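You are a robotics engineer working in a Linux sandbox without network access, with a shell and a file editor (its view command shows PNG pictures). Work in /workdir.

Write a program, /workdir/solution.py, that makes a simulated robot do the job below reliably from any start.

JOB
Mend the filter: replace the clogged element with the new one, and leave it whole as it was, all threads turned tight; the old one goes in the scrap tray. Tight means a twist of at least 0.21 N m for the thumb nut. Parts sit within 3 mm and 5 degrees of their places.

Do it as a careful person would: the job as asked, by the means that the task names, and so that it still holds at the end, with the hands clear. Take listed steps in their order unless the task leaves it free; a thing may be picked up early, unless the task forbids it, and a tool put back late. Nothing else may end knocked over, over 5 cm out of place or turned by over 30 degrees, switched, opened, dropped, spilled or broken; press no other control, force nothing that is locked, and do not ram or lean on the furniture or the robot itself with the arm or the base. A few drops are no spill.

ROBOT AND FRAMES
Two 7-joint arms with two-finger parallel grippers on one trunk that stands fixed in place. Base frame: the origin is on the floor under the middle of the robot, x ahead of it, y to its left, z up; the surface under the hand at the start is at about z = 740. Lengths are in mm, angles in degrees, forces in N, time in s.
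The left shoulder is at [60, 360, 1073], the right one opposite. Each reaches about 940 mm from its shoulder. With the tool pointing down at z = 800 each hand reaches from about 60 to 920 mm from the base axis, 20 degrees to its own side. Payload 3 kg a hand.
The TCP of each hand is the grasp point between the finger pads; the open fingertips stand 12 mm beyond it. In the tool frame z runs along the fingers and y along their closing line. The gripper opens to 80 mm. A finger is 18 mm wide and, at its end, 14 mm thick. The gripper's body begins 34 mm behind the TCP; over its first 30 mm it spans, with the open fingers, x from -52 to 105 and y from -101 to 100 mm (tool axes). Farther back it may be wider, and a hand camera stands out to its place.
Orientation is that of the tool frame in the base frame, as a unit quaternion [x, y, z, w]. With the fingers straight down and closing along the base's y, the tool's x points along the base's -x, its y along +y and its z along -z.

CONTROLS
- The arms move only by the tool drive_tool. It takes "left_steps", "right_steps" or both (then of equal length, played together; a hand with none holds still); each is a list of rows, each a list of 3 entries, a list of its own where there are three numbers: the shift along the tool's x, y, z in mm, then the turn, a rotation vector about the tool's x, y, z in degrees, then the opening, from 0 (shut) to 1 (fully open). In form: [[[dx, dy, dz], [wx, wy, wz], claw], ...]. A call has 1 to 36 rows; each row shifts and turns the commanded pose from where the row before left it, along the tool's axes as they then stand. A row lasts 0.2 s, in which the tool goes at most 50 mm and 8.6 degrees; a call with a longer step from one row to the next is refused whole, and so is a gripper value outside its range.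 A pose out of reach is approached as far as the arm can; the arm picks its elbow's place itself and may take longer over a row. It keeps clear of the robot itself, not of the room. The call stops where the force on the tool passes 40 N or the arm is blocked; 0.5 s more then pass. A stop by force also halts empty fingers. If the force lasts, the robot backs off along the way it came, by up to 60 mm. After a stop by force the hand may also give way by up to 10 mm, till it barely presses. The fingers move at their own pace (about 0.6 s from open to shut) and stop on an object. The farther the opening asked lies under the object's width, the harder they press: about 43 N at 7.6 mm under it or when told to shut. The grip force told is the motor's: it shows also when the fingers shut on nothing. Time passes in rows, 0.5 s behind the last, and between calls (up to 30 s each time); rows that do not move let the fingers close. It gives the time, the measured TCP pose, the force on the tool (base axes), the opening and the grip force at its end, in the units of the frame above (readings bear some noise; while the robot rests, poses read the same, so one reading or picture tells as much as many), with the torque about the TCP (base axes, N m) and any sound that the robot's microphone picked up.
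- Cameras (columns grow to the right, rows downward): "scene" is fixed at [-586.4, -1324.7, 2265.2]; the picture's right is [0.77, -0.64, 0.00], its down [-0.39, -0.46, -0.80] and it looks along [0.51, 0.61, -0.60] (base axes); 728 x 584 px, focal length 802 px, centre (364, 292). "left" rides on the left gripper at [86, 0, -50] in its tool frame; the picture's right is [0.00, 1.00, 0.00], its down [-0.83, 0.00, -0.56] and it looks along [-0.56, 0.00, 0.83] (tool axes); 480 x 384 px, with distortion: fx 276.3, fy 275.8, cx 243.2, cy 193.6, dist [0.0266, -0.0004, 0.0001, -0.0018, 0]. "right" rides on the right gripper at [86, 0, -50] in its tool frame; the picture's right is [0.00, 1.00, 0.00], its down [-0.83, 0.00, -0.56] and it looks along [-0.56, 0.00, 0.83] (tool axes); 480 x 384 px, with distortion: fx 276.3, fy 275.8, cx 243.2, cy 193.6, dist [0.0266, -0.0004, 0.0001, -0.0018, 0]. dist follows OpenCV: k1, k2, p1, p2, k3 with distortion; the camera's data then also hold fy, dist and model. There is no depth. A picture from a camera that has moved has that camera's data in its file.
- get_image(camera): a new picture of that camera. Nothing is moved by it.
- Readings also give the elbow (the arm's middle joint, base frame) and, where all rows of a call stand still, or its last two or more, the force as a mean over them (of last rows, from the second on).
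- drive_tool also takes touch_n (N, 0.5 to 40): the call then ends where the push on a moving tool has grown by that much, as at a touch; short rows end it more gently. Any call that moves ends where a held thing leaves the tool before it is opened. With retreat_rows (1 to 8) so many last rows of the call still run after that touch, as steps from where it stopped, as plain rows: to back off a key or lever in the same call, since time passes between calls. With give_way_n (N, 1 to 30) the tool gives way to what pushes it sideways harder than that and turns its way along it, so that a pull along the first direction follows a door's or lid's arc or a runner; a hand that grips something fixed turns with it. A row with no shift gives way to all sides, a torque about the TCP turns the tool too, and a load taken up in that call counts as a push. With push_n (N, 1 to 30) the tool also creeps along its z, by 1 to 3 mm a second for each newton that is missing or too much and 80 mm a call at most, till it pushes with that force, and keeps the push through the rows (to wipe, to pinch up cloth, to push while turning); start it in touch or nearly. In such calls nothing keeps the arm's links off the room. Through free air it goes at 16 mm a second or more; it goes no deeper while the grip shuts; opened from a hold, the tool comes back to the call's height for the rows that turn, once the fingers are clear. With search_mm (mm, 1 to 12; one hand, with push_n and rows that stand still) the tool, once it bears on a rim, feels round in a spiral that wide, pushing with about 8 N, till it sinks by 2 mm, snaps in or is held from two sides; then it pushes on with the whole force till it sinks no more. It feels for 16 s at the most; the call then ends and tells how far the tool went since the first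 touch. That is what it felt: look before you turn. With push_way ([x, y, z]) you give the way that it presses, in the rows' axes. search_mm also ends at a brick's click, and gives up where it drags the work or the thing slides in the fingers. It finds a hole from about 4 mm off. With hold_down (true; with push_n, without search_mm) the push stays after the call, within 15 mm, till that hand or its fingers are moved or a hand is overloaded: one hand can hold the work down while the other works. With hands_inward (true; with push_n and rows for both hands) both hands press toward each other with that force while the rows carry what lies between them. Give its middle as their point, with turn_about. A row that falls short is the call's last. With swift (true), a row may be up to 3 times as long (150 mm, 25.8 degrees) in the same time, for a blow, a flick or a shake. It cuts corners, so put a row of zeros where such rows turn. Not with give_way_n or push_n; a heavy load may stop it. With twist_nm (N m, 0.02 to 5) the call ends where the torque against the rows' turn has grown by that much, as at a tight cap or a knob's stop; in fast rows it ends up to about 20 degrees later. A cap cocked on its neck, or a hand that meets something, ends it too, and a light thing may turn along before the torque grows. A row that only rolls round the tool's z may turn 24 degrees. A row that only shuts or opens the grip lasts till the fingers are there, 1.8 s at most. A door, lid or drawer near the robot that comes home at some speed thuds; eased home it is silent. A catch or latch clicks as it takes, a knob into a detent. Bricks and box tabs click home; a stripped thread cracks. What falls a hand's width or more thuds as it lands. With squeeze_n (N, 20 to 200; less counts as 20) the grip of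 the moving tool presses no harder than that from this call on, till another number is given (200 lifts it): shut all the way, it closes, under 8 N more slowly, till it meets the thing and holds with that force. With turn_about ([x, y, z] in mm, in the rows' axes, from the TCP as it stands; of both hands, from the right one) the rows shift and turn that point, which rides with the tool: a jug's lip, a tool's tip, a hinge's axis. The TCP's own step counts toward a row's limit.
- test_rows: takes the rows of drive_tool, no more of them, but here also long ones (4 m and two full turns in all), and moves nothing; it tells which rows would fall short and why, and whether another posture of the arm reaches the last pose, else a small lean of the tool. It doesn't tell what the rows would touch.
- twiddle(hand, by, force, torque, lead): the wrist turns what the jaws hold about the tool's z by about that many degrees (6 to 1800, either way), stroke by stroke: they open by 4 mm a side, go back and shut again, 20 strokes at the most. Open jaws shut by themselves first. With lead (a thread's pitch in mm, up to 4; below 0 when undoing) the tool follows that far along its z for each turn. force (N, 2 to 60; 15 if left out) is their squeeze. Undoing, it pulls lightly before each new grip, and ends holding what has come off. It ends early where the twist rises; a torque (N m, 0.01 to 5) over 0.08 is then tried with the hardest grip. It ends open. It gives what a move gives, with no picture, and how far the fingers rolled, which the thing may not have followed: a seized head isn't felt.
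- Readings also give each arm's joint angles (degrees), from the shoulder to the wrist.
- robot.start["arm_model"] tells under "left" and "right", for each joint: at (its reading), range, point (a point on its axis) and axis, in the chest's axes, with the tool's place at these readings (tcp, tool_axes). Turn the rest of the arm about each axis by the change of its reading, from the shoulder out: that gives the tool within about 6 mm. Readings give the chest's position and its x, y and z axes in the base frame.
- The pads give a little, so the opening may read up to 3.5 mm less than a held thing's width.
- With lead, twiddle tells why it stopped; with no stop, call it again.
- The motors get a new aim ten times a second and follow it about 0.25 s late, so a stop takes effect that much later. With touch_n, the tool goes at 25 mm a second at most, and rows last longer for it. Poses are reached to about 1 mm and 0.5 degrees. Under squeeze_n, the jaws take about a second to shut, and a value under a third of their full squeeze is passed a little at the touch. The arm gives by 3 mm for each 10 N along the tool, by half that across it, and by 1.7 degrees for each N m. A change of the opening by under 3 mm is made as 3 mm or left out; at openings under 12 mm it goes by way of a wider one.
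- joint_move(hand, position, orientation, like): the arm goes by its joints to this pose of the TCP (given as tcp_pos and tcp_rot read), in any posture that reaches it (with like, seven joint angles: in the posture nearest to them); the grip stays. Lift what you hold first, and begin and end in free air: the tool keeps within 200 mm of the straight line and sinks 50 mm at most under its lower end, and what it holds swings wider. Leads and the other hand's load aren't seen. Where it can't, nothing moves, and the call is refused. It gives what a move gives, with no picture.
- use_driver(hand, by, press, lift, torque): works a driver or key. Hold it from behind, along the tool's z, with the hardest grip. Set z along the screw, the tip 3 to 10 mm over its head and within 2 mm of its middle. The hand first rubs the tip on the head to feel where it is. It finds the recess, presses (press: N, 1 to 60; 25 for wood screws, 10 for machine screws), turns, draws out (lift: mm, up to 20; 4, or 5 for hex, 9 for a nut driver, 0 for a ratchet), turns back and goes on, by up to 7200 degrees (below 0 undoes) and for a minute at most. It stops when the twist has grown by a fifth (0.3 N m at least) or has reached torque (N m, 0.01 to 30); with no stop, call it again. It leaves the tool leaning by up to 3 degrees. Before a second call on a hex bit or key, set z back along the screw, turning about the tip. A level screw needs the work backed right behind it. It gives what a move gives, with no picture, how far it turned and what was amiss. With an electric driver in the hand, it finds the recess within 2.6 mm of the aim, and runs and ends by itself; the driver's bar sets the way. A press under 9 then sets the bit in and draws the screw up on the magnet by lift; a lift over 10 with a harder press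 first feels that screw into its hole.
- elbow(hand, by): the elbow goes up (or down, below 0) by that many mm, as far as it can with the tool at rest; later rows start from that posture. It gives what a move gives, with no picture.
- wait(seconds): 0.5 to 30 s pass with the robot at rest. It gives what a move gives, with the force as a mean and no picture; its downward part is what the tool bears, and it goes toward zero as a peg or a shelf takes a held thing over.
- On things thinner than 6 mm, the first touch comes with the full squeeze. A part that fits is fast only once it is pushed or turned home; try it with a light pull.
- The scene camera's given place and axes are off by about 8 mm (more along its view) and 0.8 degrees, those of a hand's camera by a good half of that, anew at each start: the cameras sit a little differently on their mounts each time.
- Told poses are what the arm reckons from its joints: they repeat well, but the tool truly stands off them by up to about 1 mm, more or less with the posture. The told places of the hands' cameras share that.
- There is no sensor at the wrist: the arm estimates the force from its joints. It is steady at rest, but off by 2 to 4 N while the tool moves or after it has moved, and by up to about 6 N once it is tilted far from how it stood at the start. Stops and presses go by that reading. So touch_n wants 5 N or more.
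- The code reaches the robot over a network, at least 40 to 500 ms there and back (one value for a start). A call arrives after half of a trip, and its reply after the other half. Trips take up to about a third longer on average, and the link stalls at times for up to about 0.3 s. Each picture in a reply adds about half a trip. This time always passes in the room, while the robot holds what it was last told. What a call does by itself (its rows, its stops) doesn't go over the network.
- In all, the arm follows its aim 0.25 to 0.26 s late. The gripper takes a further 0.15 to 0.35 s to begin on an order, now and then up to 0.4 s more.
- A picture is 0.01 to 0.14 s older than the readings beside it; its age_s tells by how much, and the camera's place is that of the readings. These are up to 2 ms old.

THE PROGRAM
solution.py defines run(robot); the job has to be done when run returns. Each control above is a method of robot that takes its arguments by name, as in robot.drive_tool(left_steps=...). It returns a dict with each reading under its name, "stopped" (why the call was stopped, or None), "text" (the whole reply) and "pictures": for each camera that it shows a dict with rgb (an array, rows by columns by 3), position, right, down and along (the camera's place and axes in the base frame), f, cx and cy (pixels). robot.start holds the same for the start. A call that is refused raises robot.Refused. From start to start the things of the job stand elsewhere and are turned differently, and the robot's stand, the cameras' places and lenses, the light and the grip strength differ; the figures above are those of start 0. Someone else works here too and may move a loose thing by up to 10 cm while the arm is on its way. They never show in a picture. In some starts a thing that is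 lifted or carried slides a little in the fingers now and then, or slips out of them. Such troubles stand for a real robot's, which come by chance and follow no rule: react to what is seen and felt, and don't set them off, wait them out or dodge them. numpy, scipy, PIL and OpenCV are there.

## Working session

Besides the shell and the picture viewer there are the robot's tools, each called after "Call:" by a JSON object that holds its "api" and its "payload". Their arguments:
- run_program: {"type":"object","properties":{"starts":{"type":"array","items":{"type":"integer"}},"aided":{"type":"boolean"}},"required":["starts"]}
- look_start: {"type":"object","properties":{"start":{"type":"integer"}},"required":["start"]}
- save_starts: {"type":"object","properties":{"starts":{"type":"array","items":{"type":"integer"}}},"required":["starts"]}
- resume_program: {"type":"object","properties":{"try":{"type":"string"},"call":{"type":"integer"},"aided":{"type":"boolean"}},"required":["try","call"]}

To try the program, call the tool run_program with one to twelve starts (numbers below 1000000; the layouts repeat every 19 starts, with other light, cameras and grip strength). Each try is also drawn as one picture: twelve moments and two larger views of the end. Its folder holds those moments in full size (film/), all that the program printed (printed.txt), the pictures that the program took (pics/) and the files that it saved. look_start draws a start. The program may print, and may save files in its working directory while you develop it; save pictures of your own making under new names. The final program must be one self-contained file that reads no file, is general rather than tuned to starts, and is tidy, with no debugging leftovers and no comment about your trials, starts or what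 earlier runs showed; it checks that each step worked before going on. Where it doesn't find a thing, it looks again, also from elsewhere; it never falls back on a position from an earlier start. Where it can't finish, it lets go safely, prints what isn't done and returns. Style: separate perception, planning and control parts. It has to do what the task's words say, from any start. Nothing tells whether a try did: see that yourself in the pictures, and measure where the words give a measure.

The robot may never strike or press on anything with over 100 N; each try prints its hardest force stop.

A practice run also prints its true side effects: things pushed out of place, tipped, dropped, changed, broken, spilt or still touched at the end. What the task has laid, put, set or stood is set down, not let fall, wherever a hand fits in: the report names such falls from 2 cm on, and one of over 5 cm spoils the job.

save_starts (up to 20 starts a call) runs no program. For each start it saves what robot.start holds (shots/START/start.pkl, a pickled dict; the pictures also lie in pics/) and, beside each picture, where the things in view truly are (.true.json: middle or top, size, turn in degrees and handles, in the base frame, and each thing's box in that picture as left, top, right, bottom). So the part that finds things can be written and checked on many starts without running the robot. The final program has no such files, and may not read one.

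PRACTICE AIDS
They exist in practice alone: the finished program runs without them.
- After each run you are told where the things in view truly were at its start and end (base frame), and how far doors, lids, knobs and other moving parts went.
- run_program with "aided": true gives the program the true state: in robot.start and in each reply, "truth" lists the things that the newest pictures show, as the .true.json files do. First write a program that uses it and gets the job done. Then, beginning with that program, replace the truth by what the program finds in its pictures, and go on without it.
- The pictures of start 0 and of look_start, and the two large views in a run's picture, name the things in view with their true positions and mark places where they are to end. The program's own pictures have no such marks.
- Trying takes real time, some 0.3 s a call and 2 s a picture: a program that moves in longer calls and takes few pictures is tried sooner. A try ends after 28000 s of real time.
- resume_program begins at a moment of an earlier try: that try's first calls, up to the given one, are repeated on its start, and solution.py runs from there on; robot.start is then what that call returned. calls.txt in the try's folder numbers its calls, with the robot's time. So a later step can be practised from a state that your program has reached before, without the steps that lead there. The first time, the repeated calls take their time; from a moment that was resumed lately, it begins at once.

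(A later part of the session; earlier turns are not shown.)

```bash
cd /workdir && wc -l src/*.py && cat src/a_base.py src/b_see.py
```

```text
  137 src/a_base.py
  294 src/b_see.py
  436 src/c_plan.py
  151 src/d_ctl.py
  461 src/e_job.py
 1479 total
"""Replace the clogged element of a vacuum filter with one arm and its hand camera.

Lengths are in mm, angles in degrees, places in the base frame. The parts of this file:
things (shapes), perception (outline fits), planning (reach and clearance), control (moves)
and the job itself.
"""
from dataclasses import dataclass, field

import cv2
import numpy as np
from scipy.optimize import least_squares
from scipy.spatial.transform import Rotation

UP = np.array([0.0, 0.0, 1.0])


def turn(axis, degrees):
    return Rotation.from_rotvec(np.radians(degrees) * np.eye(3)["xyz".index(axis)]).as_matrix()


def unit(v):
    return v / np.maximum(np.linalg.norm(v, axis=-1, keepdims=True), 1e-9)


def gap_xy(a, b):
    return float(np.hypot(a[0] - b[0], a[1] - b[1]))


@dataclass
class Pose:
    """The frame of a thing (origin in the middle of its foot, z along its axis) or of the tool."""
    at: np.ndarray
    axes: np.ndarray = field(default_factory=lambda: np.eye(3))
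    score: float = 0.0

    def __matmul__(self, other):
        return Pose(self.place(other.at), self.axes @ other.axes, other.score)

    def inverse(self):
        return Pose(-self.axes.T @ self.at, self.axes.T)

    def place(self, points):
        return np.asarray(points, float) @ self.axes.T + self.at

    @property
    def lean(self):
        return float(np.degrees(np.arccos(np.clip(self.axes[2, 2], -1, 1))))

    @property
    def heading(self):
        return float(np.degrees(np.arctan2(self.axes[1, 2], self.axes[0, 2])))


# ----------------------------------------------------------------------------- things

@dataclass
class Piece:
    """A convex prism of one tint, or (hollow) the mouths of a bore."""
    ring: np.ndarray
    low: float
    high: float
    tint: str
    hollow: bool = False


def circle(radius, count=32):
    angles = np.arange(count) * 2 * np.pi / count
    return radius * np.c_[np.cos(angles), np.sin(angles)]


def rectangle(width, depth, count=12):
    corners = np.array([[1, -1], [1, 1], [-1, 1], [-1, -1], [1, -1]]) * [width / 2, depth / 2]
    share = (np.arange(count)[:, None] + 0.5) / count
    return np.vstack([a + (b - a) * share for a, b in zip(corners, corners[1:])])


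@dataclass(eq=False)
class Thing:
    name: str
    pieces: list
    side_look: list = None      # the pieces that show when it lies, if they are others
    rests: tuple = ((0, 0),)    # how it can rest on a top: lean of its axis, height of its origin
    yaws: range = range(0, 360, 12)
    seat: float = 0.0           # height of its foot over the bench in the whole filter
    grip: float = 0.0           # height of the TCP over its foot
    width: float = 0.0          # what the jaws close on
    tilts: tuple = (0, 20, 35, -20)     # tilts of the hand to take it with; the first serves at the rod
    rod_tilts: tuple = (-40, 40)        # from which tilt to which the hand may put it on the rod
    rights: int = 20            # the lean from which it rights itself
    play: float = 0.3           # how far it can stand off the rod's axis

    @property
    def height(self):
        return max(piece.high for piece in self.pieces)

    @property
    def radius(self):
        return max(np.linalg.norm(piece.ring, axis=1).max() for piece in self.pieces)

    def look(self, lean):
        return self.side_look if self.side_look and 50 < lean < 130 else self.pieces

    def middle(self, pose):
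        return pose.place(UP * self.height / 2)


def element(name, side_look=None):
    return Thing(name, [Piece(circle(26.8), 0, 70, "dark"), Piece(circle(11.5, 16), 0, 70, "light", True)],
                 side_look, rests=((0, 0), (90, 27)), yaws=range(0, 180, 12), seat=47, grip=55, width=53,
                 tilts=(45, 55, 20, 0, -20), rod_tilts=(41, 60), play=8)


NUT_HOLE = Piece(circle(3, 16), 0, 16, "blue", True)
KNOB = Piece(circle(14.8), 103, 120, "dark")
NUT = Thing("thumb nut", [Piece(circle(14.4), 0, 16, "blue"), NUT_HOLE],
            rests=((0, 0), (90, 13)), seat=160, grip=15, width=30, rod_tilts=(-25, 25), rights=45)
COVER = Thing("cover", [KNOB, Piece(circle(39), 0, 98, "clear"), Piece(circle(3.3, 16), 103, 120, "light", True)],
              [KNOB, Piece(circle(39), 7, 99, "clear"), Piece(circle(40.5), 0, 7, "dark")],
              rests=((0, 0), (91, 40.5)), seat=40, grip=117, width=30)
RETAINER = Thing("retainer", [Piece(circle(22.4), 0, 5, "orange"), Piece(circle(10, 16), 10, 21, "orange"),
                              Piece(circle(3.3, 16), 0, 21, "orange", True)],
                 rests=((0, 0), (126, 21), (180, 21)), seat=117, grip=22, width=21, rights=60)
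OLD = element("clogged element")
NEW = element("new element", [Piece(circle(27), 0, 5, "dark"), Piece(circle(27), 65, 70, "dark"),
                              Piece(circle(25.5), 5, 65, "light")])
PARTS = (NUT, COVER, RETAINER, OLD, NEW)
TRAY = Thing("scrap tray", [Piece(rectangle(140, 110), 0, 35, "red")], yaws=range(0, 180, 10))
LEAFLET = Thing("leaflet", [Piece(rectangle(297, 420, 16), 0, 1, "cream")], rests=((-63, 132),),
                yaws=range(-48, 49, 6))
FILTER_BASE = Thing("filter base", [Piece(rectangle(17, 138), 14, 31, "brass"), Piece(rectangle(144, 26), 0, 6, "dark"),
                                    Piece(rectangle(100, 100), 0, 6, "dark"), Piece(circle(43), 0, 40, "dark"),
                                    Piece(circle(36), 40, 47, "dark")], yaws=range(0, 180, 2))
ROD_TIP = 170.0
ROD = Thing("rod", [Piece(circle(3, 4), 47, ROD_TIP, "light"), Piece(circle(11, 8), 47, 56, "dark")])
TRAY_FLOOR = 4.0


# ------------------------------------------------------------------------- perception

class View:
    """A picture of the hand camera, with the camera's place and maps of each tint."""

    def __init__(self, picture, tool, opening, mount, white=None):
        self.picture, self.tool, self.opening = picture, tool, opening
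        self.told = Pose(np.array(picture["position"], float),
                         np.array([picture["right"], picture["down"], picture["along"]], float).T)
        self.white = np.median(picture["rgb"].reshape(-1, 3), axis=0) + 1.0
        self.remount(mount, white)

    def remount(self, mount, white=None):
        self.camera = self.told @ mount
        self.white = self.white if white is None else white
        self.maps = {}

    def project(self, points):
        local = (points - self.camera.at) @ self.camera.axes
        depth = np.where(local[..., 2] > 5, local[..., 2], np.nan)
        x, y = local[..., 0] / depth, local[..., 1] / depth
        pic = self.picture
        k1, k2, p1, p2, k3 = pic.get("dist", (0,) * 5)
        r2 = x * x + y * y
        gain = np.where(r2 < 4, 1 + r2 * (k1 + r2 * (k2 + r2 * k3)), np.nan)
        u = x * gain + 2 * p1 * x * y + p2 * (r2 + 2 * x * x)
        v = y * gain + 2 * p2 * x * y + p1 * (r2 + 2 * y * y)
        return np.stack([pic["f"] * u + pic["cx"], pic.get("fy", pic["f"]) * v + pic["cy"]], axis=-1)

    def fingers(self):
        mask = np.zeros(self.picture["rgb"].shape[:2], np.uint8)
        half = self.opening / 2
        for side in (-1, 1):
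            corners = [[x, side * (half + y), z] for x in (-10, 10)
                       for y, z in ((-1, 12), (15, 12), (-1, -20), (26, -20))]
            outline = np.nan_to_num(self.project(self.tool.place(corners))).astype(np.int32)
            cv2.fillConvexPoly(mask, cv2.convexHull(outline), 1)
        return mask > 0

    def tint(self, name, blur):
        """How much each pixel has of a tint, in steps of a clear edge; NaN on the fingers."""
        if (name, blur) not in self.maps:
            rgb = cv2.GaussianBlur(self.picture["rgb"].astype(np.float32) + 1, (0, 0), blur) / self.white
            r, g, b = np.moveaxis(rgb, 2, 0)
            values = {
                "blue": lambda: np.maximum(b - r, 0) / 0.2,
                "orange": lambda: np.maximum(np.minimum(r - 1.5 * g + 0.5 * b, 2 * (g - b)), 0) / 0.12,
                "brass": lambda: np.maximum(np.log(g / b) - 0.2, 0) / 0.2,
                "red": lambda: np.maximum(r - g, 0) / 0.15,
                "dark": lambda: (1.5 * np.log(rgb.min(axis=2)) - 2.5 * np.log(rgb.max(axis=2))) / 0.3,
                "light": lambda: np.log(rgb.max(axis=2)) / 0.2,
                "clear": lambda: np.clip(np.log(b / r), -0.05, 0.2) / 0.06,
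                "cream": lambda: np.clip(np.log(r / b), -0.02, 0.05) / 0.04 + np.maximum(np.log(g), -0.15) / 0.12,
            }[name]()
            self.maps[name, blur] = np.where(self.fingers(), np.nan, values).astype(np.float32)
        return self.maps[name, blur]

    def shows(self, point):
        return bool(np.isfinite(self.sample("light", self.project(point[None]))[0]))

    def sample(self, name, pixels, blur=0.7):
        flat = np.nan_to_num(pixels, nan=-9).astype(np.float32).reshape(-1, 2)
        rows = np.resize(flat, (len(flat) // 1024 + 1, 1024, 2))
        values = cv2.remap(self.tint(name, blur), rows, None, cv2.INTER_LINEAR, borderValue=np.nan)
        return values.ravel()[:len(flat)].reshape(pixels.shape[:-1])


def outline(piece, at, axes, view):
    """Points on a piece's outline for many poses: places, outward normals and weights."""
    eye = np.einsum("hji,hj->hi", axes, view.camera.at - at)[:, None]
    count, ring = len(at), piece.ring
    along = unit(np.roll(ring, -1, axis=0) - np.roll(ring, 1, axis=0))
    facing = ((eye[..., :2] - ring) * np.c_[along[:, 1], -along[:, 0]]).sum(axis=-1) > 0
    points, tangents, shown = [], [], []
    for z, face in ((piece.high, eye[..., 2] > piece.high), (piece.low, eye[..., 2] < piece.low)):
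        points.append(np.broadcast_to(np.c_[ring, np.full(len(ring), z)], (count, len(ring), 3)))
        tangents.append(np.c_[along, np.zeros(len(ring))])
        shown.append(np.broadcast_to(face, facing.shape) if piece.hollow else facing != face)
    if not piece.hollow:
        heights = np.arange(piece.low + 3, piece.high, 6.0)
        for shift in (-1, 1):
            flank = ring[np.argmax(facing & ~np.roll(facing, shift, axis=1), axis=1)]
            points.append(np.c_[flank, np.zeros(count)][:, None] + heights[:, None] * UP)
            tangents.append(np.tile(UP, (len(heights), 1)))
            shown.append(np.repeat(facing.any(axis=1)[:, None], len(heights), axis=1))
    points = np.concatenate(points, axis=1)
    normals = np.cross(np.vstack(tangents), unit(points - eye))
    weights = np.concatenate(shown, axis=1) * np.linalg.norm(normals, axis=-1)
    inner = points * UP if piece.hollow else UP * (piece.low + piece.high) / 2
    outward = np.sign((normals * (points - inner)).sum(axis=-1, keepdims=True))
    normals = unit(normals) * (-outward if piece.hollow else outward)
    into_base = axes.transpose(0, 2, 1)
    return points @ into_base + at[:, None], normals @ into_base, weights


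def contrast(view, piece, points, normals, offsets, span):
    """The fall of the piece's tint across its outline, at each offset along the normals."""
    pixels = view.project(points)
    per_mm = view.project(points + normals) - pixels
    half = np.maximum(span, 1.2 / np.maximum(np.linalg.norm(per_mm, axis=-1), 1e-6))[..., None]
    inner, outer = (view.sample(piece.tint, pixels[..., None, :] + per_mm[..., None, :] * shift[..., None],
                                1.5 if span > 2.5 else 0.7) for shift in (offsets - half, offsets + half))
    return np.abs(inner - outer) if piece.tint == "light" else inner - outer


def agreement(pieces, at, axes, views, span):
    """For many poses, how well the outlines lie on edges of their tint: 1 at best."""
    found, seen, whole = np.zeros((3, len(at)))
    for view in views:
        for piece in pieces:
            points, normals, weights = outline(piece, at, axes, view)
            fall = contrast(view, piece, points, normals, np.zeros(1), span)[..., 0]
            found += (weights * np.tanh(np.nan_to_num(fall))).sum(axis=1)
            seen += (weights * np.isfinite(fall)).sum(axis=1)
            whole += weights.sum(axis=1) / len(views)
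    return found / np.maximum(seen, 0.5 * whole + 1e-6)


def refine(pieces, pose, views, slack, reaches, frame=np.eye(3), pivot=0.0):
    """Draw a pose onto the nearest edges. slack: how far it may shift and turn in the frame's axes."""
    into_frame = np.kron(np.eye(2), frame.T)
    stiffness = into_frame.T @ np.diag(1 / np.r_[slack[:3], np.radians(slack[3:])] ** 2) @ into_frame
    moved = np.zeros(6)
    for reach in reaches:
        centre, offsets = pose.place(UP * pivot), np.linspace(-reach, reach, 17)
        rows, misses, trusts = [], [], []
        for view in views:
            for piece in pieces:
                points, normals, weights = (a[0] for a in outline(piece, pose.at[None], pose.axes[None], view))
                fall = contrast(view, piece, points, normals, offsets, reach / 4)
                fall = np.where(np.isfinite(fall).all(axis=1, keepdims=True), fall, 0)
                peak = np.maximum(fall.max(axis=1), 1e-6)
                top = np.maximum(fall - 0.7 * peak[:, None], 0) + 1e-12
                rows.append(np.c_[normals, np.cross(points - centre, normals)])
                misses.append(top @ offsets / top.sum(axis=1))
                trusts.append(weights * np.tanh(peak) ** 2)
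        rows, misses, trusts = np.vstack(rows), np.concatenate(misses), np.concatenate(trusts)
        step = np.zeros(6)
        for _ in range(4):
            weighted = rows.T * trusts / (1 + ((misses - rows @ step) / (reach / 3)) ** 2)
            step = np.linalg.solve(weighted @ rows + stiffness, weighted @ misses - stiffness @ moved)
        moved += step
        spin = Rotation.from_rotvec(step[3:]).as_matrix()
        pose = Pose(centre + step[:3] + spin @ (pose.at - centre), spin @ pose.axes)
    pose.score = float(agreement(pieces, pose.at[None], pose.axes[None], views, reaches[-1] / 2)[0])
    return pose


def best_few(pieces, at, axes, views, span, count=3):
    """The best of many trial poses, none close to a better one."""
    scores = np.concatenate([agreement(pieces, at[i:i + 1000], axes[i:i + 1000], views, span)
                             for i in range(0, len(at), 1000)] + [[]])
    chosen = []
    while len(chosen) < count and len(scores) and scores.max() > 0.1:
        i = int(scores.argmax())
        chosen.append(Pose(at[i], axes[i], scores[i]))
        scores[np.linalg.norm(at - at[i], axis=1) < 3 * span] = -1
    return chosen


def grid(centre, half, step):
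    ranges = [c + step * np.arange(-(h // step), h // step + 1) for c, h in zip(centre, half)]
    return np.stack(np.meshgrid(*ranges), axis=-1).reshape(-1, len(centre))


def probe(piece, axes):
    """From the foot to a point that shows from above and has the piece's tint, for many poses."""
    axis = axes[..., 2]
    return axis * (piece.low + piece.high) / 2 + (UP - axis * axis[..., 2:]) * piece.ring.max()


def tinted(piece, points, views, least=1):
    """Which points have a piece's tint in most of the views that show them."""
    values = np.array([view.sample(piece.tint, view.project(points), 2.5) for view in views])
    return (values > 0.5).sum(axis=0) >= np.maximum(np.isfinite(values).sum(axis=0) / 2, least)


def best_first(fits):
    return sorted(fits, key=lambda fit: -fit.score)


def resting_poses(thing, views, centre, half, rests=None, step=5.0):
    """Fits of a thing that rests on the level of centre, within half of it; best first."""
    spots, fits = grid(centre, (*half, 0), step), []
    for lean, height in rests or thing.rests:
        pieces, round_about = thing.look(lean), lean % 180 == 0 and thing is not TRAY
        turns = np.array([turn("z", yaw) @ turn("y", lean) for yaw in ([0] if round_about else thing.yaws)])
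        axes = np.repeat(turns, len(spots), axis=0)
        shown = probe(pieces[0], axes)
        at = np.tile(spots, (len(turns), 1)) + UP * height - shown * [1, 1, 0]
        keep = slice(None) if thing is LEAFLET else tinted(pieces[0], at + shown, views)
        slack = (30, 30, 0.1, 0.1, 0.1, 20) if lean % 180 == 0 else (30, 30, 0.3, 1, 1, 20)
        fits += [refine(pieces, trial, views, slack, np.geomspace(1.5 * step, 0.3 * step, 5), pivot=thing.height / 2)
                 for trial in best_few(pieces, at[keep], axes[keep], views, 0.8 * step)]
    return best_first(fits)


def spatial_poses(thing, views, centre, half, leans=range(0, 181, 20), step=6.0):
    """Fits of a thing anywhere in a box, from two views or more; best first."""
    spots, trials = grid(centre, half, step), []
    spots = spots[tinted(thing.pieces[0], spots, views, 2)]
    for lean in leans:
        pieces = thing.look(lean)
        turns = np.array([turn("z", yaw) @ turn("y", lean)
                          for yaw in np.arange(0, 360, 22 / max(np.sin(np.radians(lean)), 0.05))])
        axes = np.repeat(turns, len(spots), axis=0)
        at = np.tile(spots, (len(turns), 1)) - probe(pieces[0], axes)
        keep = np.random.default_rng(0).permutation(len(at))[:20000 // len(leans)]
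        trials += best_few(pieces, at[keep], axes[keep], views, step, count=6)
    slack = (30, 30, 30) + (30 if any(leans) else 0.1,) * 3
    return best_first(refine(thing.look(trial.lean), trial, views, slack, np.geomspace(2 * step, 1.5, 7),
                             pivot=thing.height / 2) for trial in best_first(trials)[:8])


def pose_near(thing, pose, views):
    """The fit of a thing that is within a few mm of a pose."""
    slack = (8, 8, 0.1, 0.1, 0.1, 5) if pose.lean < 1 else (8, 8, 1, 2, 2, 10)
    return refine(thing.look(pose.lean), pose, views, slack, (8, 5, 3, 2, 1.5), pivot=thing.height / 2)


def pose_of_base(views, rod):
    axes = np.array([turn("z", yaw) for yaw in FILTER_BASE.yaws])
    scores = agreement(FILTER_BASE.pieces[:3], np.tile(rod, (len(axes), 1)), axes, views, 3.0)
    return Pose(rod, axes[scores.argmax()], scores.max())


def pose_on_rod(thing, views, rod):
    """The best fit of a thing that stands around the rod, seated or higher."""
    heights = np.arange(thing.seat - 2, ROD_TIP + 2, 2.0)
    at, axes = rod + heights[:, None] * UP, np.tile(np.eye(3), (len(heights), 1, 1))
    slack = (thing.play, thing.play, 4, 0.1, 0.1, 0.1)
    pieces = thing.pieces[:1] if thing is COVER else thing.pieces
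    fits = [refine(pieces, trial, views, slack, (5, 3, 2, 1.5)) for trial in best_few(pieces, at, axes, views, 2.0)]
    return best_first(fits)


def pose_in_hand(thing, held, view):
    """A held thing's pose in the tool's frame: the one believed, unless it is seen to have slid down."""
    believed = view.tool @ held
    pieces, slack = thing.look(believed.lean), (0.5, 0.5, 0.5, 0.1, 0.1, 0.1)
    slides = [way * length for length in np.arange(0, 30, 1.5) for way in (-UP, view.tool.axes[:, 2])]
    scores = np.array([refine(pieces, Pose(believed.at + slide, believed.axes), [view], slack, (1.5,)).score
                       for slide in slides])
    best = int(scores.argmax())
    slid = scores[best] > max(0.3, scores[:4].max() + 0.08)
    return view.tool.inverse() @ Pose(believed.at + slides[best] * slid, believed.axes, scores[best * slid])


def sight_of_hole(view, nut):
    """The direction, in the camera's axes, to the middle of the nut's hole; None if unclear."""
    for fit in resting_poses(NUT, [view], nut, (27, 27), NUT.rests[:1], step=3)[:1]:
        fit = refine(NUT.pieces, fit, [view], (5, 5, 5, 0.1, 0.1, 0.1), (3, 2))
        hole = refine([NUT_HOLE], fit, [view], (3, 3, 0.1, 0.1, 0.1, 0.1), (2.5, 1.5, 1.2))
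        if fit.score > 0.4 and hole.score > 0.45:
            return unit(view.camera.inverse().place(hole.place(UP * NUT.height)))
    return None


def solve_mount(sightings, nut):
    """From sights of the nut's hole: the camera's error on its mount, the nut's foot, the misfit."""
    def mount(x):
        return Pose(x[3:6], Rotation.from_rotvec(np.radians(x[6:])).as_matrix())

    def misfits(x):
        return np.concatenate([np.cross((view.told @ mount(x)).inverse().place(x[:3] + UP * NUT.height), sight)
                               for view, sight in sightings])

    x = least_squares(lambda x: np.r_[misfits(x) / 0.25, x[3:6] / 5, x[6:] / 0.5],
                      np.r_[nut, np.zeros(6)], loss="soft_l1").x
    return mount(x), x[:3], float(np.sqrt(np.mean(misfits(x) ** 2)))


def bench_colour(views, rod):
    points = np.vstack([np.c_[circle(radius), np.zeros(32)] for radius in (120, 160, 200)]) + rod
    colours = []
    for view in views:
        pixels = np.nan_to_num(view.project(points), nan=-1).astype(int)
        rgb = view.picture["rgb"]
        pixels = pixels[((pixels >= 0) & (pixels < rgb.shape[1::-1])).all(axis=1)]
        colours.append(rgb[pixels[:, 1], pixels[:, 0]])
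    return np.median(np.vstack(colours), axis=0) + 1.0


def bare_bench(views, spots, radius):
    """Which spots lie, in some view, amid plain bench."""
    disc = np.vstack([np.c_[circle(r, 24), np.zeros(24)] for r in np.linspace(0, radius, 6)])
    bare = np.zeros(len(spots), bool)
    for view in views:
        pixels = view.project(spots[:, None] + disc)
        light, hue = view.sample("light", pixels, 2.5), view.sample("clear", pixels, 2.5)
        bare |= (np.ptp(light, axis=1) < 1.2) & (np.ptp(hue, axis=1) < 0.9) & (light.min(axis=1) > -2.5)
    return bare
```

```bash
cd /workdir && cat src/c_plan.py src/d_ctl.py
```

```text
# --------------------------------------------------------------------------- planning

TOOL_DOWN = np.diag([-1.0, 1.0, -1.0])
ROLL_RANGE = (-185, 95)     # hand's yaw against its bearing from the shoulder, within the last joint's range
HAND_BOXES = np.array([[[-24, -102, -64], [24, 102, -34]], [[-33, -104, -155], [33, 104, -64]],
                       [[-53, -19, -100], [0, 19, -42]], [[0, -18, -100], [106, 18, -43]],
                       [[0, -18, -90], [116, 18, -55]], [[-50, -50, -290], [50, 50, -100]]], float)
FULL_OPENING = 80.0
CAMERA = np.array([86.0, 0.0, -50.0])


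@dataclass
class Aim:
    """A place for the TCP. The hand leans by tilt toward the bearing yaw, its camera uppermost."""
    at: np.ndarray
    yaw: float
    tilt: float = 0.0

    @property
    def pose(self):
        return Pose(self.at, turn("z", self.yaw) @ TOOL_DOWN @ turn("y", self.tilt))

    def shifted(self, by):
        return Aim(self.at + by, self.yaw, self.tilt)

    def at_least(self, height):
        return self.shifted(UP * max(0, height - self.at[2]))

    def resembles(self, other):
        return np.linalg.norm(self.at - other.at) < 8 and abs(self.yaw - other.yaw) + 2 * abs(self.tilt - other.tilt) < 25

    def steps_to(self, other, length, angle):
        swing = np.hypot(other.yaw - self.yaw, other.tilt - self.tilt)
        count = int(np.ceil(max(np.linalg.norm(other.at - self.at) / length, swing / angle, 1)))
        return [Aim(self.at + (other.at - self.at) * s, self.yaw + (other.yaw - self.yaw) * s,
                    self.tilt + (other.tilt - self.tilt) * s) for s in np.arange(1, count + 1) / count]


def steps_through(aims, length, angle):
    return [step for a, b in zip(aims, aims[1:]) for step in a.steps_to(b, length, angle)]


class Chain:
    """The arm's joints: tells whether it can follow a path with room left in every joint."""

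    def __init__(self, model, chest):
        self.rest, self.limits = np.array(model["at"]), np.array(model["range"])
        self.points, self.axes = chest.place(model["point"]), unit(np.array(model["axis"]) @ chest.axes.T)
        self.tool = chest @ Pose(np.array(model["tcp"]), np.array(model["tool_axes"]).T)

    def bearing(self, at):
        return float(np.degrees(np.arctan2(at[1] - self.points[0, 1], at[0] - self.points[0, 0])))

    def stretch(self, aim):
        """How far the wrist is from the shoulder at an aim, as a share of the arm's length."""
        shoulder, wrist = aim.pose.inverse().place(self.points[0]), self.tool.inverse().place(self.points[4])
        length = np.linalg.norm(self.points[[0, 4]] - self.points[3], axis=1).sum()
        return np.hypot(np.hypot(*shoulder[:2]) - np.hypot(*wrist[:2]), shoulder[2] - wrist[2]) / length

    def forward(self, joints):
        spins = Rotation.from_rotvec(self.axes * np.radians(joints - self.rest)[:, None]).as_matrix()
        link, points, axes = Pose(np.zeros(3)), [], []
        for point, axis, spin in zip(self.points, self.axes, spins):
            points.append(link.place(point))
            axes.append(link.axes @ axis)
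            link = link @ Pose(point - spin @ point, spin)
        return link @ self.tool, np.array(points), np.array(axes)

    def room(self, joints):
        return np.minimum(joints - self.limits[:, 0], self.limits[:, 1] - joints)

    def follow(self, joints, aims):
        """The places of the joints at each aim, or None where the arm would run into a limit."""
        least, places = np.minimum(self.room(joints) - 3, 10), []
        for aim in aims:
            goal = aim.pose
            for _ in range(8):
                tool, points, axes = self.forward(joints)
                miss = np.r_[(goal.at - tool.at) / 300, Rotation.from_matrix(goal.axes @ tool.axes.T).as_rotvec()]
                if np.linalg.norm(miss) < 0.004:
                    break
                rates = np.vstack([np.cross(axes, tool.at - points).T / 300, axes.T])
                joints = joints + np.degrees(rates.T @ np.linalg.solve(rates @ rates.T + 1e-3 * np.eye(6), miss))
            if np.linalg.norm(miss) >= 0.004 or (self.room(joints) < least).any():
                return None
            places.append(points)
        return places


def surface(thing, pose):
    """Points on the surface of a thing."""
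    points = []
    for piece in thing.pieces:
        if not piece.hollow:
            heights = np.linspace(piece.low, piece.high, int((piece.high - piece.low) / 10) + 2)
            shares = [] if thing is TRAY else np.arange(0, 1, 14 / np.abs(piece.ring).max())
            layers = [(1, z) for z in heights] + [(s, z) for s in shares for z in (piece.low, piece.high)]
            points += [np.c_[piece.ring * share, np.full(len(piece.ring), z)] for share, z in layers]
    return pose.place(np.vstack(points))


def finger_boxes(opening):
    half = opening / 2
    boxes = np.array([[[-9, half, -10], [9, half + 15, 12]], [[-11, half, -34], [11, half + 27, -10]]])
    return np.vstack([boxes, boxes * [1, -1, 1]])


def box_distance(points, boxes):
    beyond = np.abs(points[:, None] - boxes.mean(axis=1)) - np.abs(boxes[:, 1] - boxes[:, 0]) / 2
    distances = np.linalg.norm(np.maximum(beyond, 0), axis=-1) + np.minimum(beyond.max(axis=-1), 0)
    return float(distances.min(initial=99))


def lowest_corner(tool, boxes):
    return float(tool.at[2] + (boxes * tool.axes[2]).min(axis=1).sum(axis=1).min())


def lowest_edge(thing, pose):
    up = pose.axes[2]
    return pose.at[2] + min((piece.ring @ up[:2]).min() + min(piece.low * up[2], piece.high * up[2])
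                            for piece in thing.pieces)


def clearance(tool, opening, cloud, load=None):
    """The room between obstacle points and the hand, or the thing that it holds, less a margin."""
    local = tool.inverse().place(cloud)
    local = local[(np.abs(local - [0, 0, -90]) < [170, 150, 240]).all(axis=1)]
    room = min(box_distance(local, HAND_BOXES) - 6, 3 * (box_distance(local, finger_boxes(opening)) - 1))
    if load:
        thing, held = load
        own = held.inverse().place(local)
        beside = np.hypot(own[:, 0], own[:, 1]) - thing.radius
        beyond = np.abs(own[:, 2] - thing.height / 2) - thing.height / 2
        room = min(room, np.maximum(beside, beyond).min(initial=99) - 15)
    return room


@dataclass
class Scene:
    """Where the filter's rod meets the bench, and where each thing was last seen."""
    rod: np.ndarray = None
    places: dict = field(default_factory=dict)
    bare: np.ndarray = None     # spots of the bench that are clear of all else

    @property
    def bench(self):
        return self.rod[2]

    def around_rod(self, thing):
        pose = self.places[thing]
        return gap_xy(pose.at, self.rod) < 10 and pose.lean < 15 and pose.at[2] < self.bench + ROD_TIP + 3

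    @property
    def stacked(self):
        """The parts on the rod, the uppermost first."""
        return [thing for thing in PARTS if thing in self.places and self.around_rod(thing)]

    @property
    def loose(self):
        return [thing for thing in PARTS if thing in self.places and not self.around_rod(thing)]

    def over_tray(self, thing, pose, margin=0):
        middle = self.places[TRAY].inverse().place(thing.middle(pose))
        return bool((np.abs(middle[:2]) < TRAY.pieces[0].ring.max(axis=0) - margin).all())

    def in_tray(self, thing):
        pose = self.places[thing]
        return self.over_tray(thing, pose, 12) and thing.middle(pose)[2] < self.bench + 45

    def possible(self, thing, pose):
        """Whether a thing could be there: not inside another one, and not behind the leaflet."""
        middle = thing.middle(pose)
        if middle[2] < self.bench + 40 and gap_xy(middle, self.rod) < 38 + min(thing.radius, thing.height / 2):
            return False
        if LEAFLET in self.places and thing is not LEAFLET:
            on_sheet = self.places[LEAFLET].inverse().place(middle)
            if on_sheet[2] < 5 and abs(on_sheet[1]) < LEAFLET.pieces[0].ring[:, 1].max():
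                return False
        twin = self.places.get({OLD: NEW, NEW: OLD}.get(thing))
        return twin is None or np.linalg.norm(thing.middle(twin) - middle) > 35

    def without(self, things):
        return Scene(self.rod, {thing: pose for thing, pose in self.places.items() if thing not in things})

    def cloud(self, *without):
        """Points on everything that is known to be in the way."""
        return np.vstack([surface(thing, pose) for thing, pose in self.places.items() if thing not in without]
                         + [np.zeros((0, 3))])


@dataclass
class Grasp:
    """Ways to take a thing at a pose that differ only in the hand's yaw."""
    pose: Pose
    aims: list
    width: float

    @property
    def awkwardness(self):
        """How far the hand's tilt, with the thing upright, is from the middle of its range."""
        return abs(upright_tilt(self.aims[0].pose.inverse() @ self.pose) - 10)


class Planner:
    """Chooses poses of the hand and routes to them."""

    def __init__(self, chain, scene):
        self.chain, self.scene = chain, scene
        self.failed = []        # aims at which taking a thing hasn't worked
        self.blocked = None     # the thing for which room is being made

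    def yaws(self, at, only=None, rolls=ROLL_RANGE):
        low, high = self.chain.bearing(at) + np.array(rolls)
        if only is None:
            return np.arange(low, high + 1, 14)
        return [yaw for yaw in only + 360 * np.arange(-2, 3) if low - 8 <= yaw <= high + 8]

    def over_bench(self, aim, opening, load=None):
        """The height over the bench of the hand, less a margin, or of what it holds."""
        if self.scene.rod is None:
            return np.inf
        tool = aim.pose
        heights = [lowest_corner(tool, HAND_BOXES) - 5, lowest_corner(tool, finger_boxes(opening)) - 1]
        if load:
            heights.append(lowest_edge(load[0], tool @ load[1]))
        return min(heights) - self.scene.bench

    def room(self, aim, opening, cloud):
        """The least clearance of the hand on its way straight down to an aim."""
        if self.over_bench(aim, opening) < 0:
            return -99
        return min(clearance(aim.shifted(UP * rise).pose, opening, cloud) for rise in (0, 15, 40, 90))

    def cost(self, aim, opening, cloud, yaw):
        """Low for an aim that is roomy, well within reach and near the present yaw."""
        stretch = self.chain.stretch(aim)
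        room = self.room(aim, opening, cloud) if stretch < 0.985 else -99
        roll = aim.yaw - self.chain.bearing(aim.at)
        cost = 0.1 * abs(aim.yaw - yaw) + 0.05 * abs(roll - np.mean(ROLL_RANGE)) + 400 * max(stretch - 0.92, 0)
        return cost - 2 * min(room, 12) if room > -3 else np.inf

    def ranked(self, aims, opening, cloud, yaw):
        return cheapest(aims, [self.cost(aim, opening, cloud, yaw) for aim in aims])

    def viewpoints(self, target, distance, roll, used):
        """Aims that show a point, best first: near a roll, unhidden, and away from the yaws used."""
        cloud = self.scene.cloud()
        screens = cloud[cloud[:, 2] > target[2] + 15] - target
        aims = [aim_to_see(target, CAMERA + far * np.array([-0.47, 0, 0.88]), yaw, 0)
                for far in (distance, distance + 80) for yaw in self.yaws(target)]
        aims = [aim for aim in aims if self.room(aim, FULL_OPENING, cloud) > 10]
        costs = []
        for aim in aims:
            sight = aim.pose.place(CAMERA) - target
            free = np.linalg.norm(np.cross(screens, unit(sight)), axis=1).min(initial=99)
            sameness = sum(max(80 - abs((aim.yaw - other + 180) % 360 - 180), 0) for other in used)
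            costs.append(np.linalg.norm(sight) + 4 * max(45 - free, 0) + 3 * sameness
                         + 0.5 * abs(aim.yaw - self.chain.bearing(target) - roll))
        return cheapest(aims, costs)

    def crossings(self, start, goal):
        """Ways between two aims: straight, with the hand upright between them, and drawn in."""
        yield [start, goal]
        if abs(start.tilt) + abs(goal.tilt) > 10:
            yield [start, Aim(start.at, start.yaw), Aim(goal.at, goal.yaw), goal]
        inward = [aim.shifted(unit((self.chain.points[0] - aim.at) * [1, 1, 0]) * 130) for aim in (start, goal)]
        yield [start, *inward, goal]

    def route(self, start, joints, goal, opening, load=None, then=None):
        """The lowest clear way to a goal (and on down to then) that the arm can follow, or None."""
        if self.chain.stretch(goal) > 0.99:
            return None
        cloud = self.scene.cloud()
        lowest = min(start.at[2], goal.at[2])
        for crossing in self.crossings(start, goal):
            for level in np.arange(lowest, max(start.at[2], goal.at[2], lowest + 300) + 1, 25):
                across = [aim.at_least(level) for aim in crossing]
                if all(self.over_bench(aim, opening, load) > 15 and clearance(aim.pose, opening, cloud, load) > 4
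                       for aim in steps_through(across, 20, 10)):
                    way = [start, *across, goal]
                    places = self.chain.follow(joints, steps_through(way + ([then] if then else []), 60, 15))
                    if places and self.forearm_clear(places, cloud):
                        return way[1:]
                    break
        return None

    def forearm_clear(self, places, cloud):
        if self.scene.rod is None:
            return True
        shares = np.array([0, 0.2, 0.4, 0.7])[:, None]
        forearm = np.vstack([points[4] + (points[3] - points[4]) * shares for points in places])
        lowest = forearm[:, 2].min()
        gaps = np.linalg.norm(forearm[:, None] - cloud[cloud[:, 2] > lowest - 80], axis=-1)
        return lowest > self.scene.bench + 90 and gaps.min(initial=99) > 80

    def grasps(self, thing, pose, on_rod=False):
        """The grasps of a thing, the handiest first."""
        if pose.lean > 6 and not on_rod:
            return self.grasps_across(thing, pose)
        point = pose.place(UP * thing.grip)
        return [Grasp(pose, [tips_above(Aim(point, yaw, tilt), point[2] - 12) for yaw in self.yaws(point)], thing.width)
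                for tilt in (thing.tilts[:1] if on_rod else thing.tilts)]

    def grasps_across(self, thing, pose):
        """A thing that lies is taken across its axis, so that tilting the hand stands it up."""
        reversed_too = [pose @ Pose(UP * thing.height, turn("y", 180))] if thing in (OLD, NEW) and pose.lean > 60 else []
        grasps = []
        for seen in [pose] + reversed_too:
            grip, width = grip_of(thing, seen)
            point, skin = seen.place(UP * grip), surface(thing, seen)
            for way in [None] if seen.lean > 174 else [seen.heading, seen.heading + 180]:
                for tilt in range(-35, 66, 5):
                    aims = [tips_above(palm_clear(Aim(point, yaw, tilt), skin), self.scene.bench + 2)
                            for yaw in self.yaws(point, way)]
                    grasps += [Grasp(seen, aims, width)] if aims else []
        return sorted(grasps, key=lambda grasp: abs(grasp.aims[0].tilt) if thing is OLD else grasp.awkwardness)

    def obstacles(self, at_rod, *known):
        """At the rod, the grips of the parts are known to fit the rod and the other parts on it."""
        return self.scene.cloud(*known, *([ROD, *self.scene.stacked] if at_rod else []))

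    def approach(self, thing, start, joints):
        """The handiest grasp that can be reached: itself, its aim, the opening and the way there."""
        scene, pose = self.scene, self.scene.places[thing]
        on_rod = scene.around_rod(thing)
        cloud = self.obstacles(on_rod, thing if pose.lean < 6 or on_rod else None)
        hover = max(70, scene.bench + ROD_TIP + 30 - pose.at[2] - thing.grip) if on_rod else 70
        for grasp in self.grasps(thing, pose, on_rod):
            aims = [aim for aim in grasp.aims if not any(aim.resembles(other) for other in self.failed)]
            for opening in (min(grasp.width + 30, FULL_OPENING), grasp.width + 12):
                for aim in self.ranked(aims, opening, cloud, start.yaw):
                    way = self.route(start, joints, aim.shifted(UP * hover), opening, then=aim)
                    if way:
                        return grasp, aim, opening, way
        return None

    def in_the_way(self, thing, start, joints):
        """The fewest other parts that have to be moved before the hand gets at a thing."""
        scene = self.scene
        loose, stacked = ([other for other in parts if other is not thing] for parts in (scene.loose, scene.stacked))
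        loose.sort(key=lambda other: gap_xy(scene.places[other].at, scene.places[thing].at))
        tops = [stacked[:count + 1] for count in range(len(stacked))]
        for others in [[other] for other in loose] + [loose] + tops + [loose + stacked]:
            if Planner(self.chain, scene.without(others)).approach(thing, start, joints):
                return others
        return []

    def deliveries(self, thing, held, foot, tilt, rolls=ROLL_RANGE):
        return [aim_to_stand(thing, held, foot, yaw, tilt) for yaw in self.yaws(foot, rolls=rolls)]

    def parking(self, thing):
        """Bare spots of the bench and their costs: low where near the filter and far from other things."""
        scene, spots = self.scene, self.scene.bare
        reach = np.linalg.norm(spots[:, :2] - self.chain.points[0, :2], axis=1)
        costs = np.linalg.norm(spots - scene.rod, axis=1) + np.maximum(400 - reach, 0) + 2 * np.maximum(reach - 680, 0)
        for other, pose in scene.places.items():
            gaps = np.linalg.norm(spots[:, None, :2] - surface(other, pose)[:, :2], axis=-1).min(axis=1) - thing.radius
            wanted = max(55, 90 * (other is LEAFLET or thing is NEW), 130 * ({thing, other} == {COVER, NEW}),
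                         260 * (other is self.blocked))
            costs += np.where(gaps < 25, np.inf, 3 * np.maximum(wanted - gaps, 0))
        return [(spots[i], costs[i] / 5) for i in cheapest(range(len(spots)), costs)]

    def set_downs(self, thing, held, opening, yaw):
        """Aims and spots to set a held thing down: upright, else leaning so little that it rights itself.

        Failing that, it is laid on its side so that the next grasp can stand it up."""
        spots, cloud, tilt = self.parking(thing), self.scene.cloud(), upright_tilt(held)
        for lean in [*range(0, thing.rights + 1, 5), *range(thing.rests[1][0], 190, 15)]:
            for some in (spots[:12:3], spots[12:60:8], spots[60:180:15]):
                choices = [(aim, spot, cost + self.cost(aim, opening, cloud, yaw)) for spot, cost in some
                           for aim in self.deliveries(thing, held, spot, tilt - np.copysign(lean, tilt))]
                choices = cheapest(choices, [cost for *_, cost in choices])
                if lean > thing.rights:
                    choices = cheapest(choices, [cost + self.regrasp_cost(thing, aim.pose @ held, cloud)
                                                 for aim, _, cost in choices])
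                yield from ((aim, spot) for aim, spot, _ in choices[:12])

    def regrasp_cost(self, thing, pose, cloud):
        """The cost of taking a thing up again that is let go at a pose and comes to lie on its side."""
        lean, height = thing.rests[1]
        middle, axes = thing.middle(pose), turn("z", pose.heading) @ turn("y", lean)
        if np.linalg.norm(cloud[:, :2] - middle[:2], axis=1).min() < np.hypot(thing.height / 2, thing.radius) + 15:
            return np.inf
        foot = middle - axes[:, 2] * thing.height / 2
        lying = Pose(np.array([foot[0], foot[1], self.scene.bench + height]), axes)
        cloud = np.vstack([cloud, surface(thing, lying)])
        costs = (self.cost(aim, grasp.width + 12, cloud, aim.yaw) + 3 * grasp.awkwardness
                 for grasp in self.grasps_across(thing, lying) for aim in grasp.aims)
        return next(filter(np.isfinite, costs), np.inf)


def cheapest(choices, costs):
    return [choices[i] for i in np.argsort(costs) if np.isfinite(costs[i])]


def grip_of(thing, pose):
    """Where along its axis a thing is taken, and its width there."""
    if pose.lean > 30 and thing in (NUT, RETAINER):
        body = thing.pieces[0]
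        return (body.low + body.high) / 2, 2 * thing.radius
    if pose.lean > 30 and thing is COVER:
        return thing.height - 6, thing.width
    return thing.grip, thing.width


def tips_above(aim, floor):
    return aim.shifted(UP * max(0, floor - lowest_corner(aim.pose, finger_boxes(0))))


def palm_clear(aim, skin):
    """An aim drawn back along the tool, by 8 mm at most, till the hand's body is clear of some points."""
    room = box_distance(aim.pose.inverse().place(skin), HAND_BOXES)
    return aim.shifted(-aim.pose.axes[:, 2] * np.clip(7 - room, 0, 8))


def upright_tilt(held):
    """The tilt of the hand at which a held thing is upright."""
    return float(np.degrees(np.arctan2(held.axes[0, 2], -held.axes[2, 2])))


def centred(held):
    """A pose in the tool's frame as the shut jaws leave it: its axis midway between them."""
    return Pose(held.at * [1, 0, 1], turn("y", 180 - upright_tilt(held)), held.score)


def aim_to_stand(thing, held, foot, yaw, tilt):
    """The aim at which a held thing's middle is over a point, and its lowest edge on that level."""
    pose = Aim(np.zeros(3), yaw, tilt).pose @ held
    return Aim(foot - [*thing.middle(pose)[:2], lowest_edge(thing, pose)], yaw, tilt)


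def aim_to_see(target, in_tool, yaw, tilt):
    """The aim at which a point lies at a given place in the tool's frame."""
    return Aim(target - Aim(np.zeros(3), yaw, tilt).pose.place(in_tool), yaw, tilt)


# ---------------------------------------------------------------------------- control

class Setback(Exception):
    """A step didn't work; a new look and another try may help."""


class Blocked(Exception):
    """A part can't be taken before others are moved; its arguments: the part and those others."""


class Stuck(Exception):
    """The job can't be finished."""


class Arm:
    """Moves one hand and keeps its latest readings."""

    def __init__(self, robot, side):
        self.robot, self.side, self.reply = robot, side, robot.start
        chest = Pose(np.array(robot.start["chest position"]), np.array(robot.start["chest axes"]).T)
        self.chain = Chain(robot.start["arm_model"][side], chest)
        self.told = self.pose
        self.jaws = FULL_OPENING
        self.gripped = None

    def reading(self, name):
        return np.array(self.reply[f"{self.side}_{name}"], float)

    @property
    def pose(self):
        return Pose(self.reading("tcp_pos"), Rotation.from_quat(self.reading("tcp_rot")).as_matrix())

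    @property
    def joints(self):
        return self.reading("joint angles")

    @property
    def opening(self):
        return float(self.reading("opening"))

    @property
    def aim(self):
        axes = self.told.axes
        yaw = np.degrees(np.arctan2(-axes[0, 1], axes[1, 1]))
        yaw += 360 * round((self.joints[6] + self.chain.bearing(self.told.at) - yaw) / 360)
        return Aim(self.told.at, float(yaw), float(np.degrees(np.arctan2(axes[2, 0], -axes[2, 2]))))

    def call(self, control, **arguments):
        """Run a control; tell why it stopped, if it did."""
        try:
            self.reply = getattr(self.robot, control)(**arguments)
        except self.robot.Refused as refusal:
            raise Setback(f"{control} was refused: {refusal}") from refusal
        return self.reply["stopped"] or ""

    def drive(self, poses, **options):
        """Drive through poses, one a row. Tells why it stopped; raises where a held thing is gone."""
        for first in range(0, len(poses), 36):
            rows = []
            for pose in poses[first:first + 36]:
                step, self.told = self.told.inverse() @ pose, pose
                rows.append([step.at.tolist(), np.degrees(Rotation.from_matrix(step.axes).as_rotvec()).tolist(),
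                             self.jaws / FULL_OPENING])
            try:
                stop = self.call("drive_tool", **{f"{self.side}_steps": rows}, **options)
            except Setback:
                self.told = self.pose
                raise
            if not stop and "push_n" not in options and np.linalg.norm(self.pose.at - self.told.at) > 10:
                stop = "fell short"
            self.trust_readings(1.0 if stop or "push_n" in options else 0.25)
            if self.gripped and ("left the tool" in stop or self.opening < self.gripped - 7):
                self.gripped = None
                raise Setback("it slipped out of the fingers")
            if stop:
                return stop
        return ""

    def trust_readings(self, share):
        """Draw the pose that the arm is believed to be told toward the one that it reads."""
        off = self.told.inverse() @ self.pose
        spin = Rotation.from_rotvec(Rotation.from_matrix(off.axes).as_rotvec() * share).as_matrix()
        self.told = self.told @ Pose(off.at * share, spin)

    def travel(self, way, step=40.0):
        """Go through free air by way of some aims, with a pause at each corner."""
        poses, here = [], self.aim
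        for aim in way:
            if np.linalg.norm(aim.at - here.at) + abs(aim.yaw - here.yaw) + abs(aim.tilt - here.tilt) > 0.3:
                poses += poses[-1:] + [between.pose for between in here.steps_to(aim, step, 8)]
                here = aim
        stop = self.drive(poses)
        if stop:
            raise Setback(f"the hand didn't get through: {stop}")

    def feel(self, aim, force=7.0):
        """Go slowly toward an aim; tell whether the hand met something."""
        return bool(self.drive([step.pose for step in self.aim.steps_to(aim, 5, 2)], touch_n=force))

    def rise(self, by, step=25.0):
        self.travel([self.aim.shifted(UP * by)], step)

    def open(self, width=FULL_OPENING):
        self.jaws, self.gripped = min(width, FULL_OPENING), None
        self.drive([self.told] * 2)

    def close(self, width):
        """Shut the jaws; raise unless they stop at the expected width."""
        self.jaws, self.gripped = 0.0, None
        self.drive([self.told] * 2)
        if abs(self.opening - width) > 5:
            raise Setback(f"the jaws closed to {self.opening:.0f} mm, not {width:.0f}")
        self.gripped = self.opening

    def down_in_tool(self):
        return (-self.told.axes[2]).tolist()

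    def feel_for_hole(self):
        self.drive([self.told] * 3, push_n=8, search_mm=5, push_way=self.down_in_tool())

    def roll(self, by, step, **options):
        """Turn the upright hand clockwise as seen from above; tell whether the twist stopped it."""
        aim = self.aim
        rolled = aim.steps_to(Aim(aim.at, aim.yaw - by, aim.tilt), 1, step)
        return "torque" in self.drive([between.pose for between in rolled], **options)

    def twiddle(self, **arguments):
        """Turn a nut stroke by stroke; tell why it stopped."""
        stop = self.call("twiddle", hand=self.side, **arguments)
        self.trust_readings(1.0)
        holds = self.reading("grasp_force") > 5 and self.opening > 10
        self.jaws, self.gripped = (0.0, self.opening) if holds else (self.opening, None)
        return stop

    @property
    def contorted(self):
        return abs(self.joints[2]) > 35 or abs(self.joints[4]) > 70

    def straighten(self):
        """Bring the elbow back into the upright plane through the hand; needs free air around it."""
        aim, joints = self.aim, self.joints
        bearing = self.chain.bearing(aim.at)
        self.call("joint_move", hand=self.side, position=aim.at.tolist(),
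                  orientation=Rotation.from_matrix(aim.pose.axes).as_quat().tolist(),
                  like=[-bearing, 0.0, 0.0, joints[3], 0.0, joints[5], aim.yaw - bearing])
        self.trust_readings(1.0)

    def picture(self):
        return self.robot.get_image(camera=self.side)["pictures"][self.side]
```

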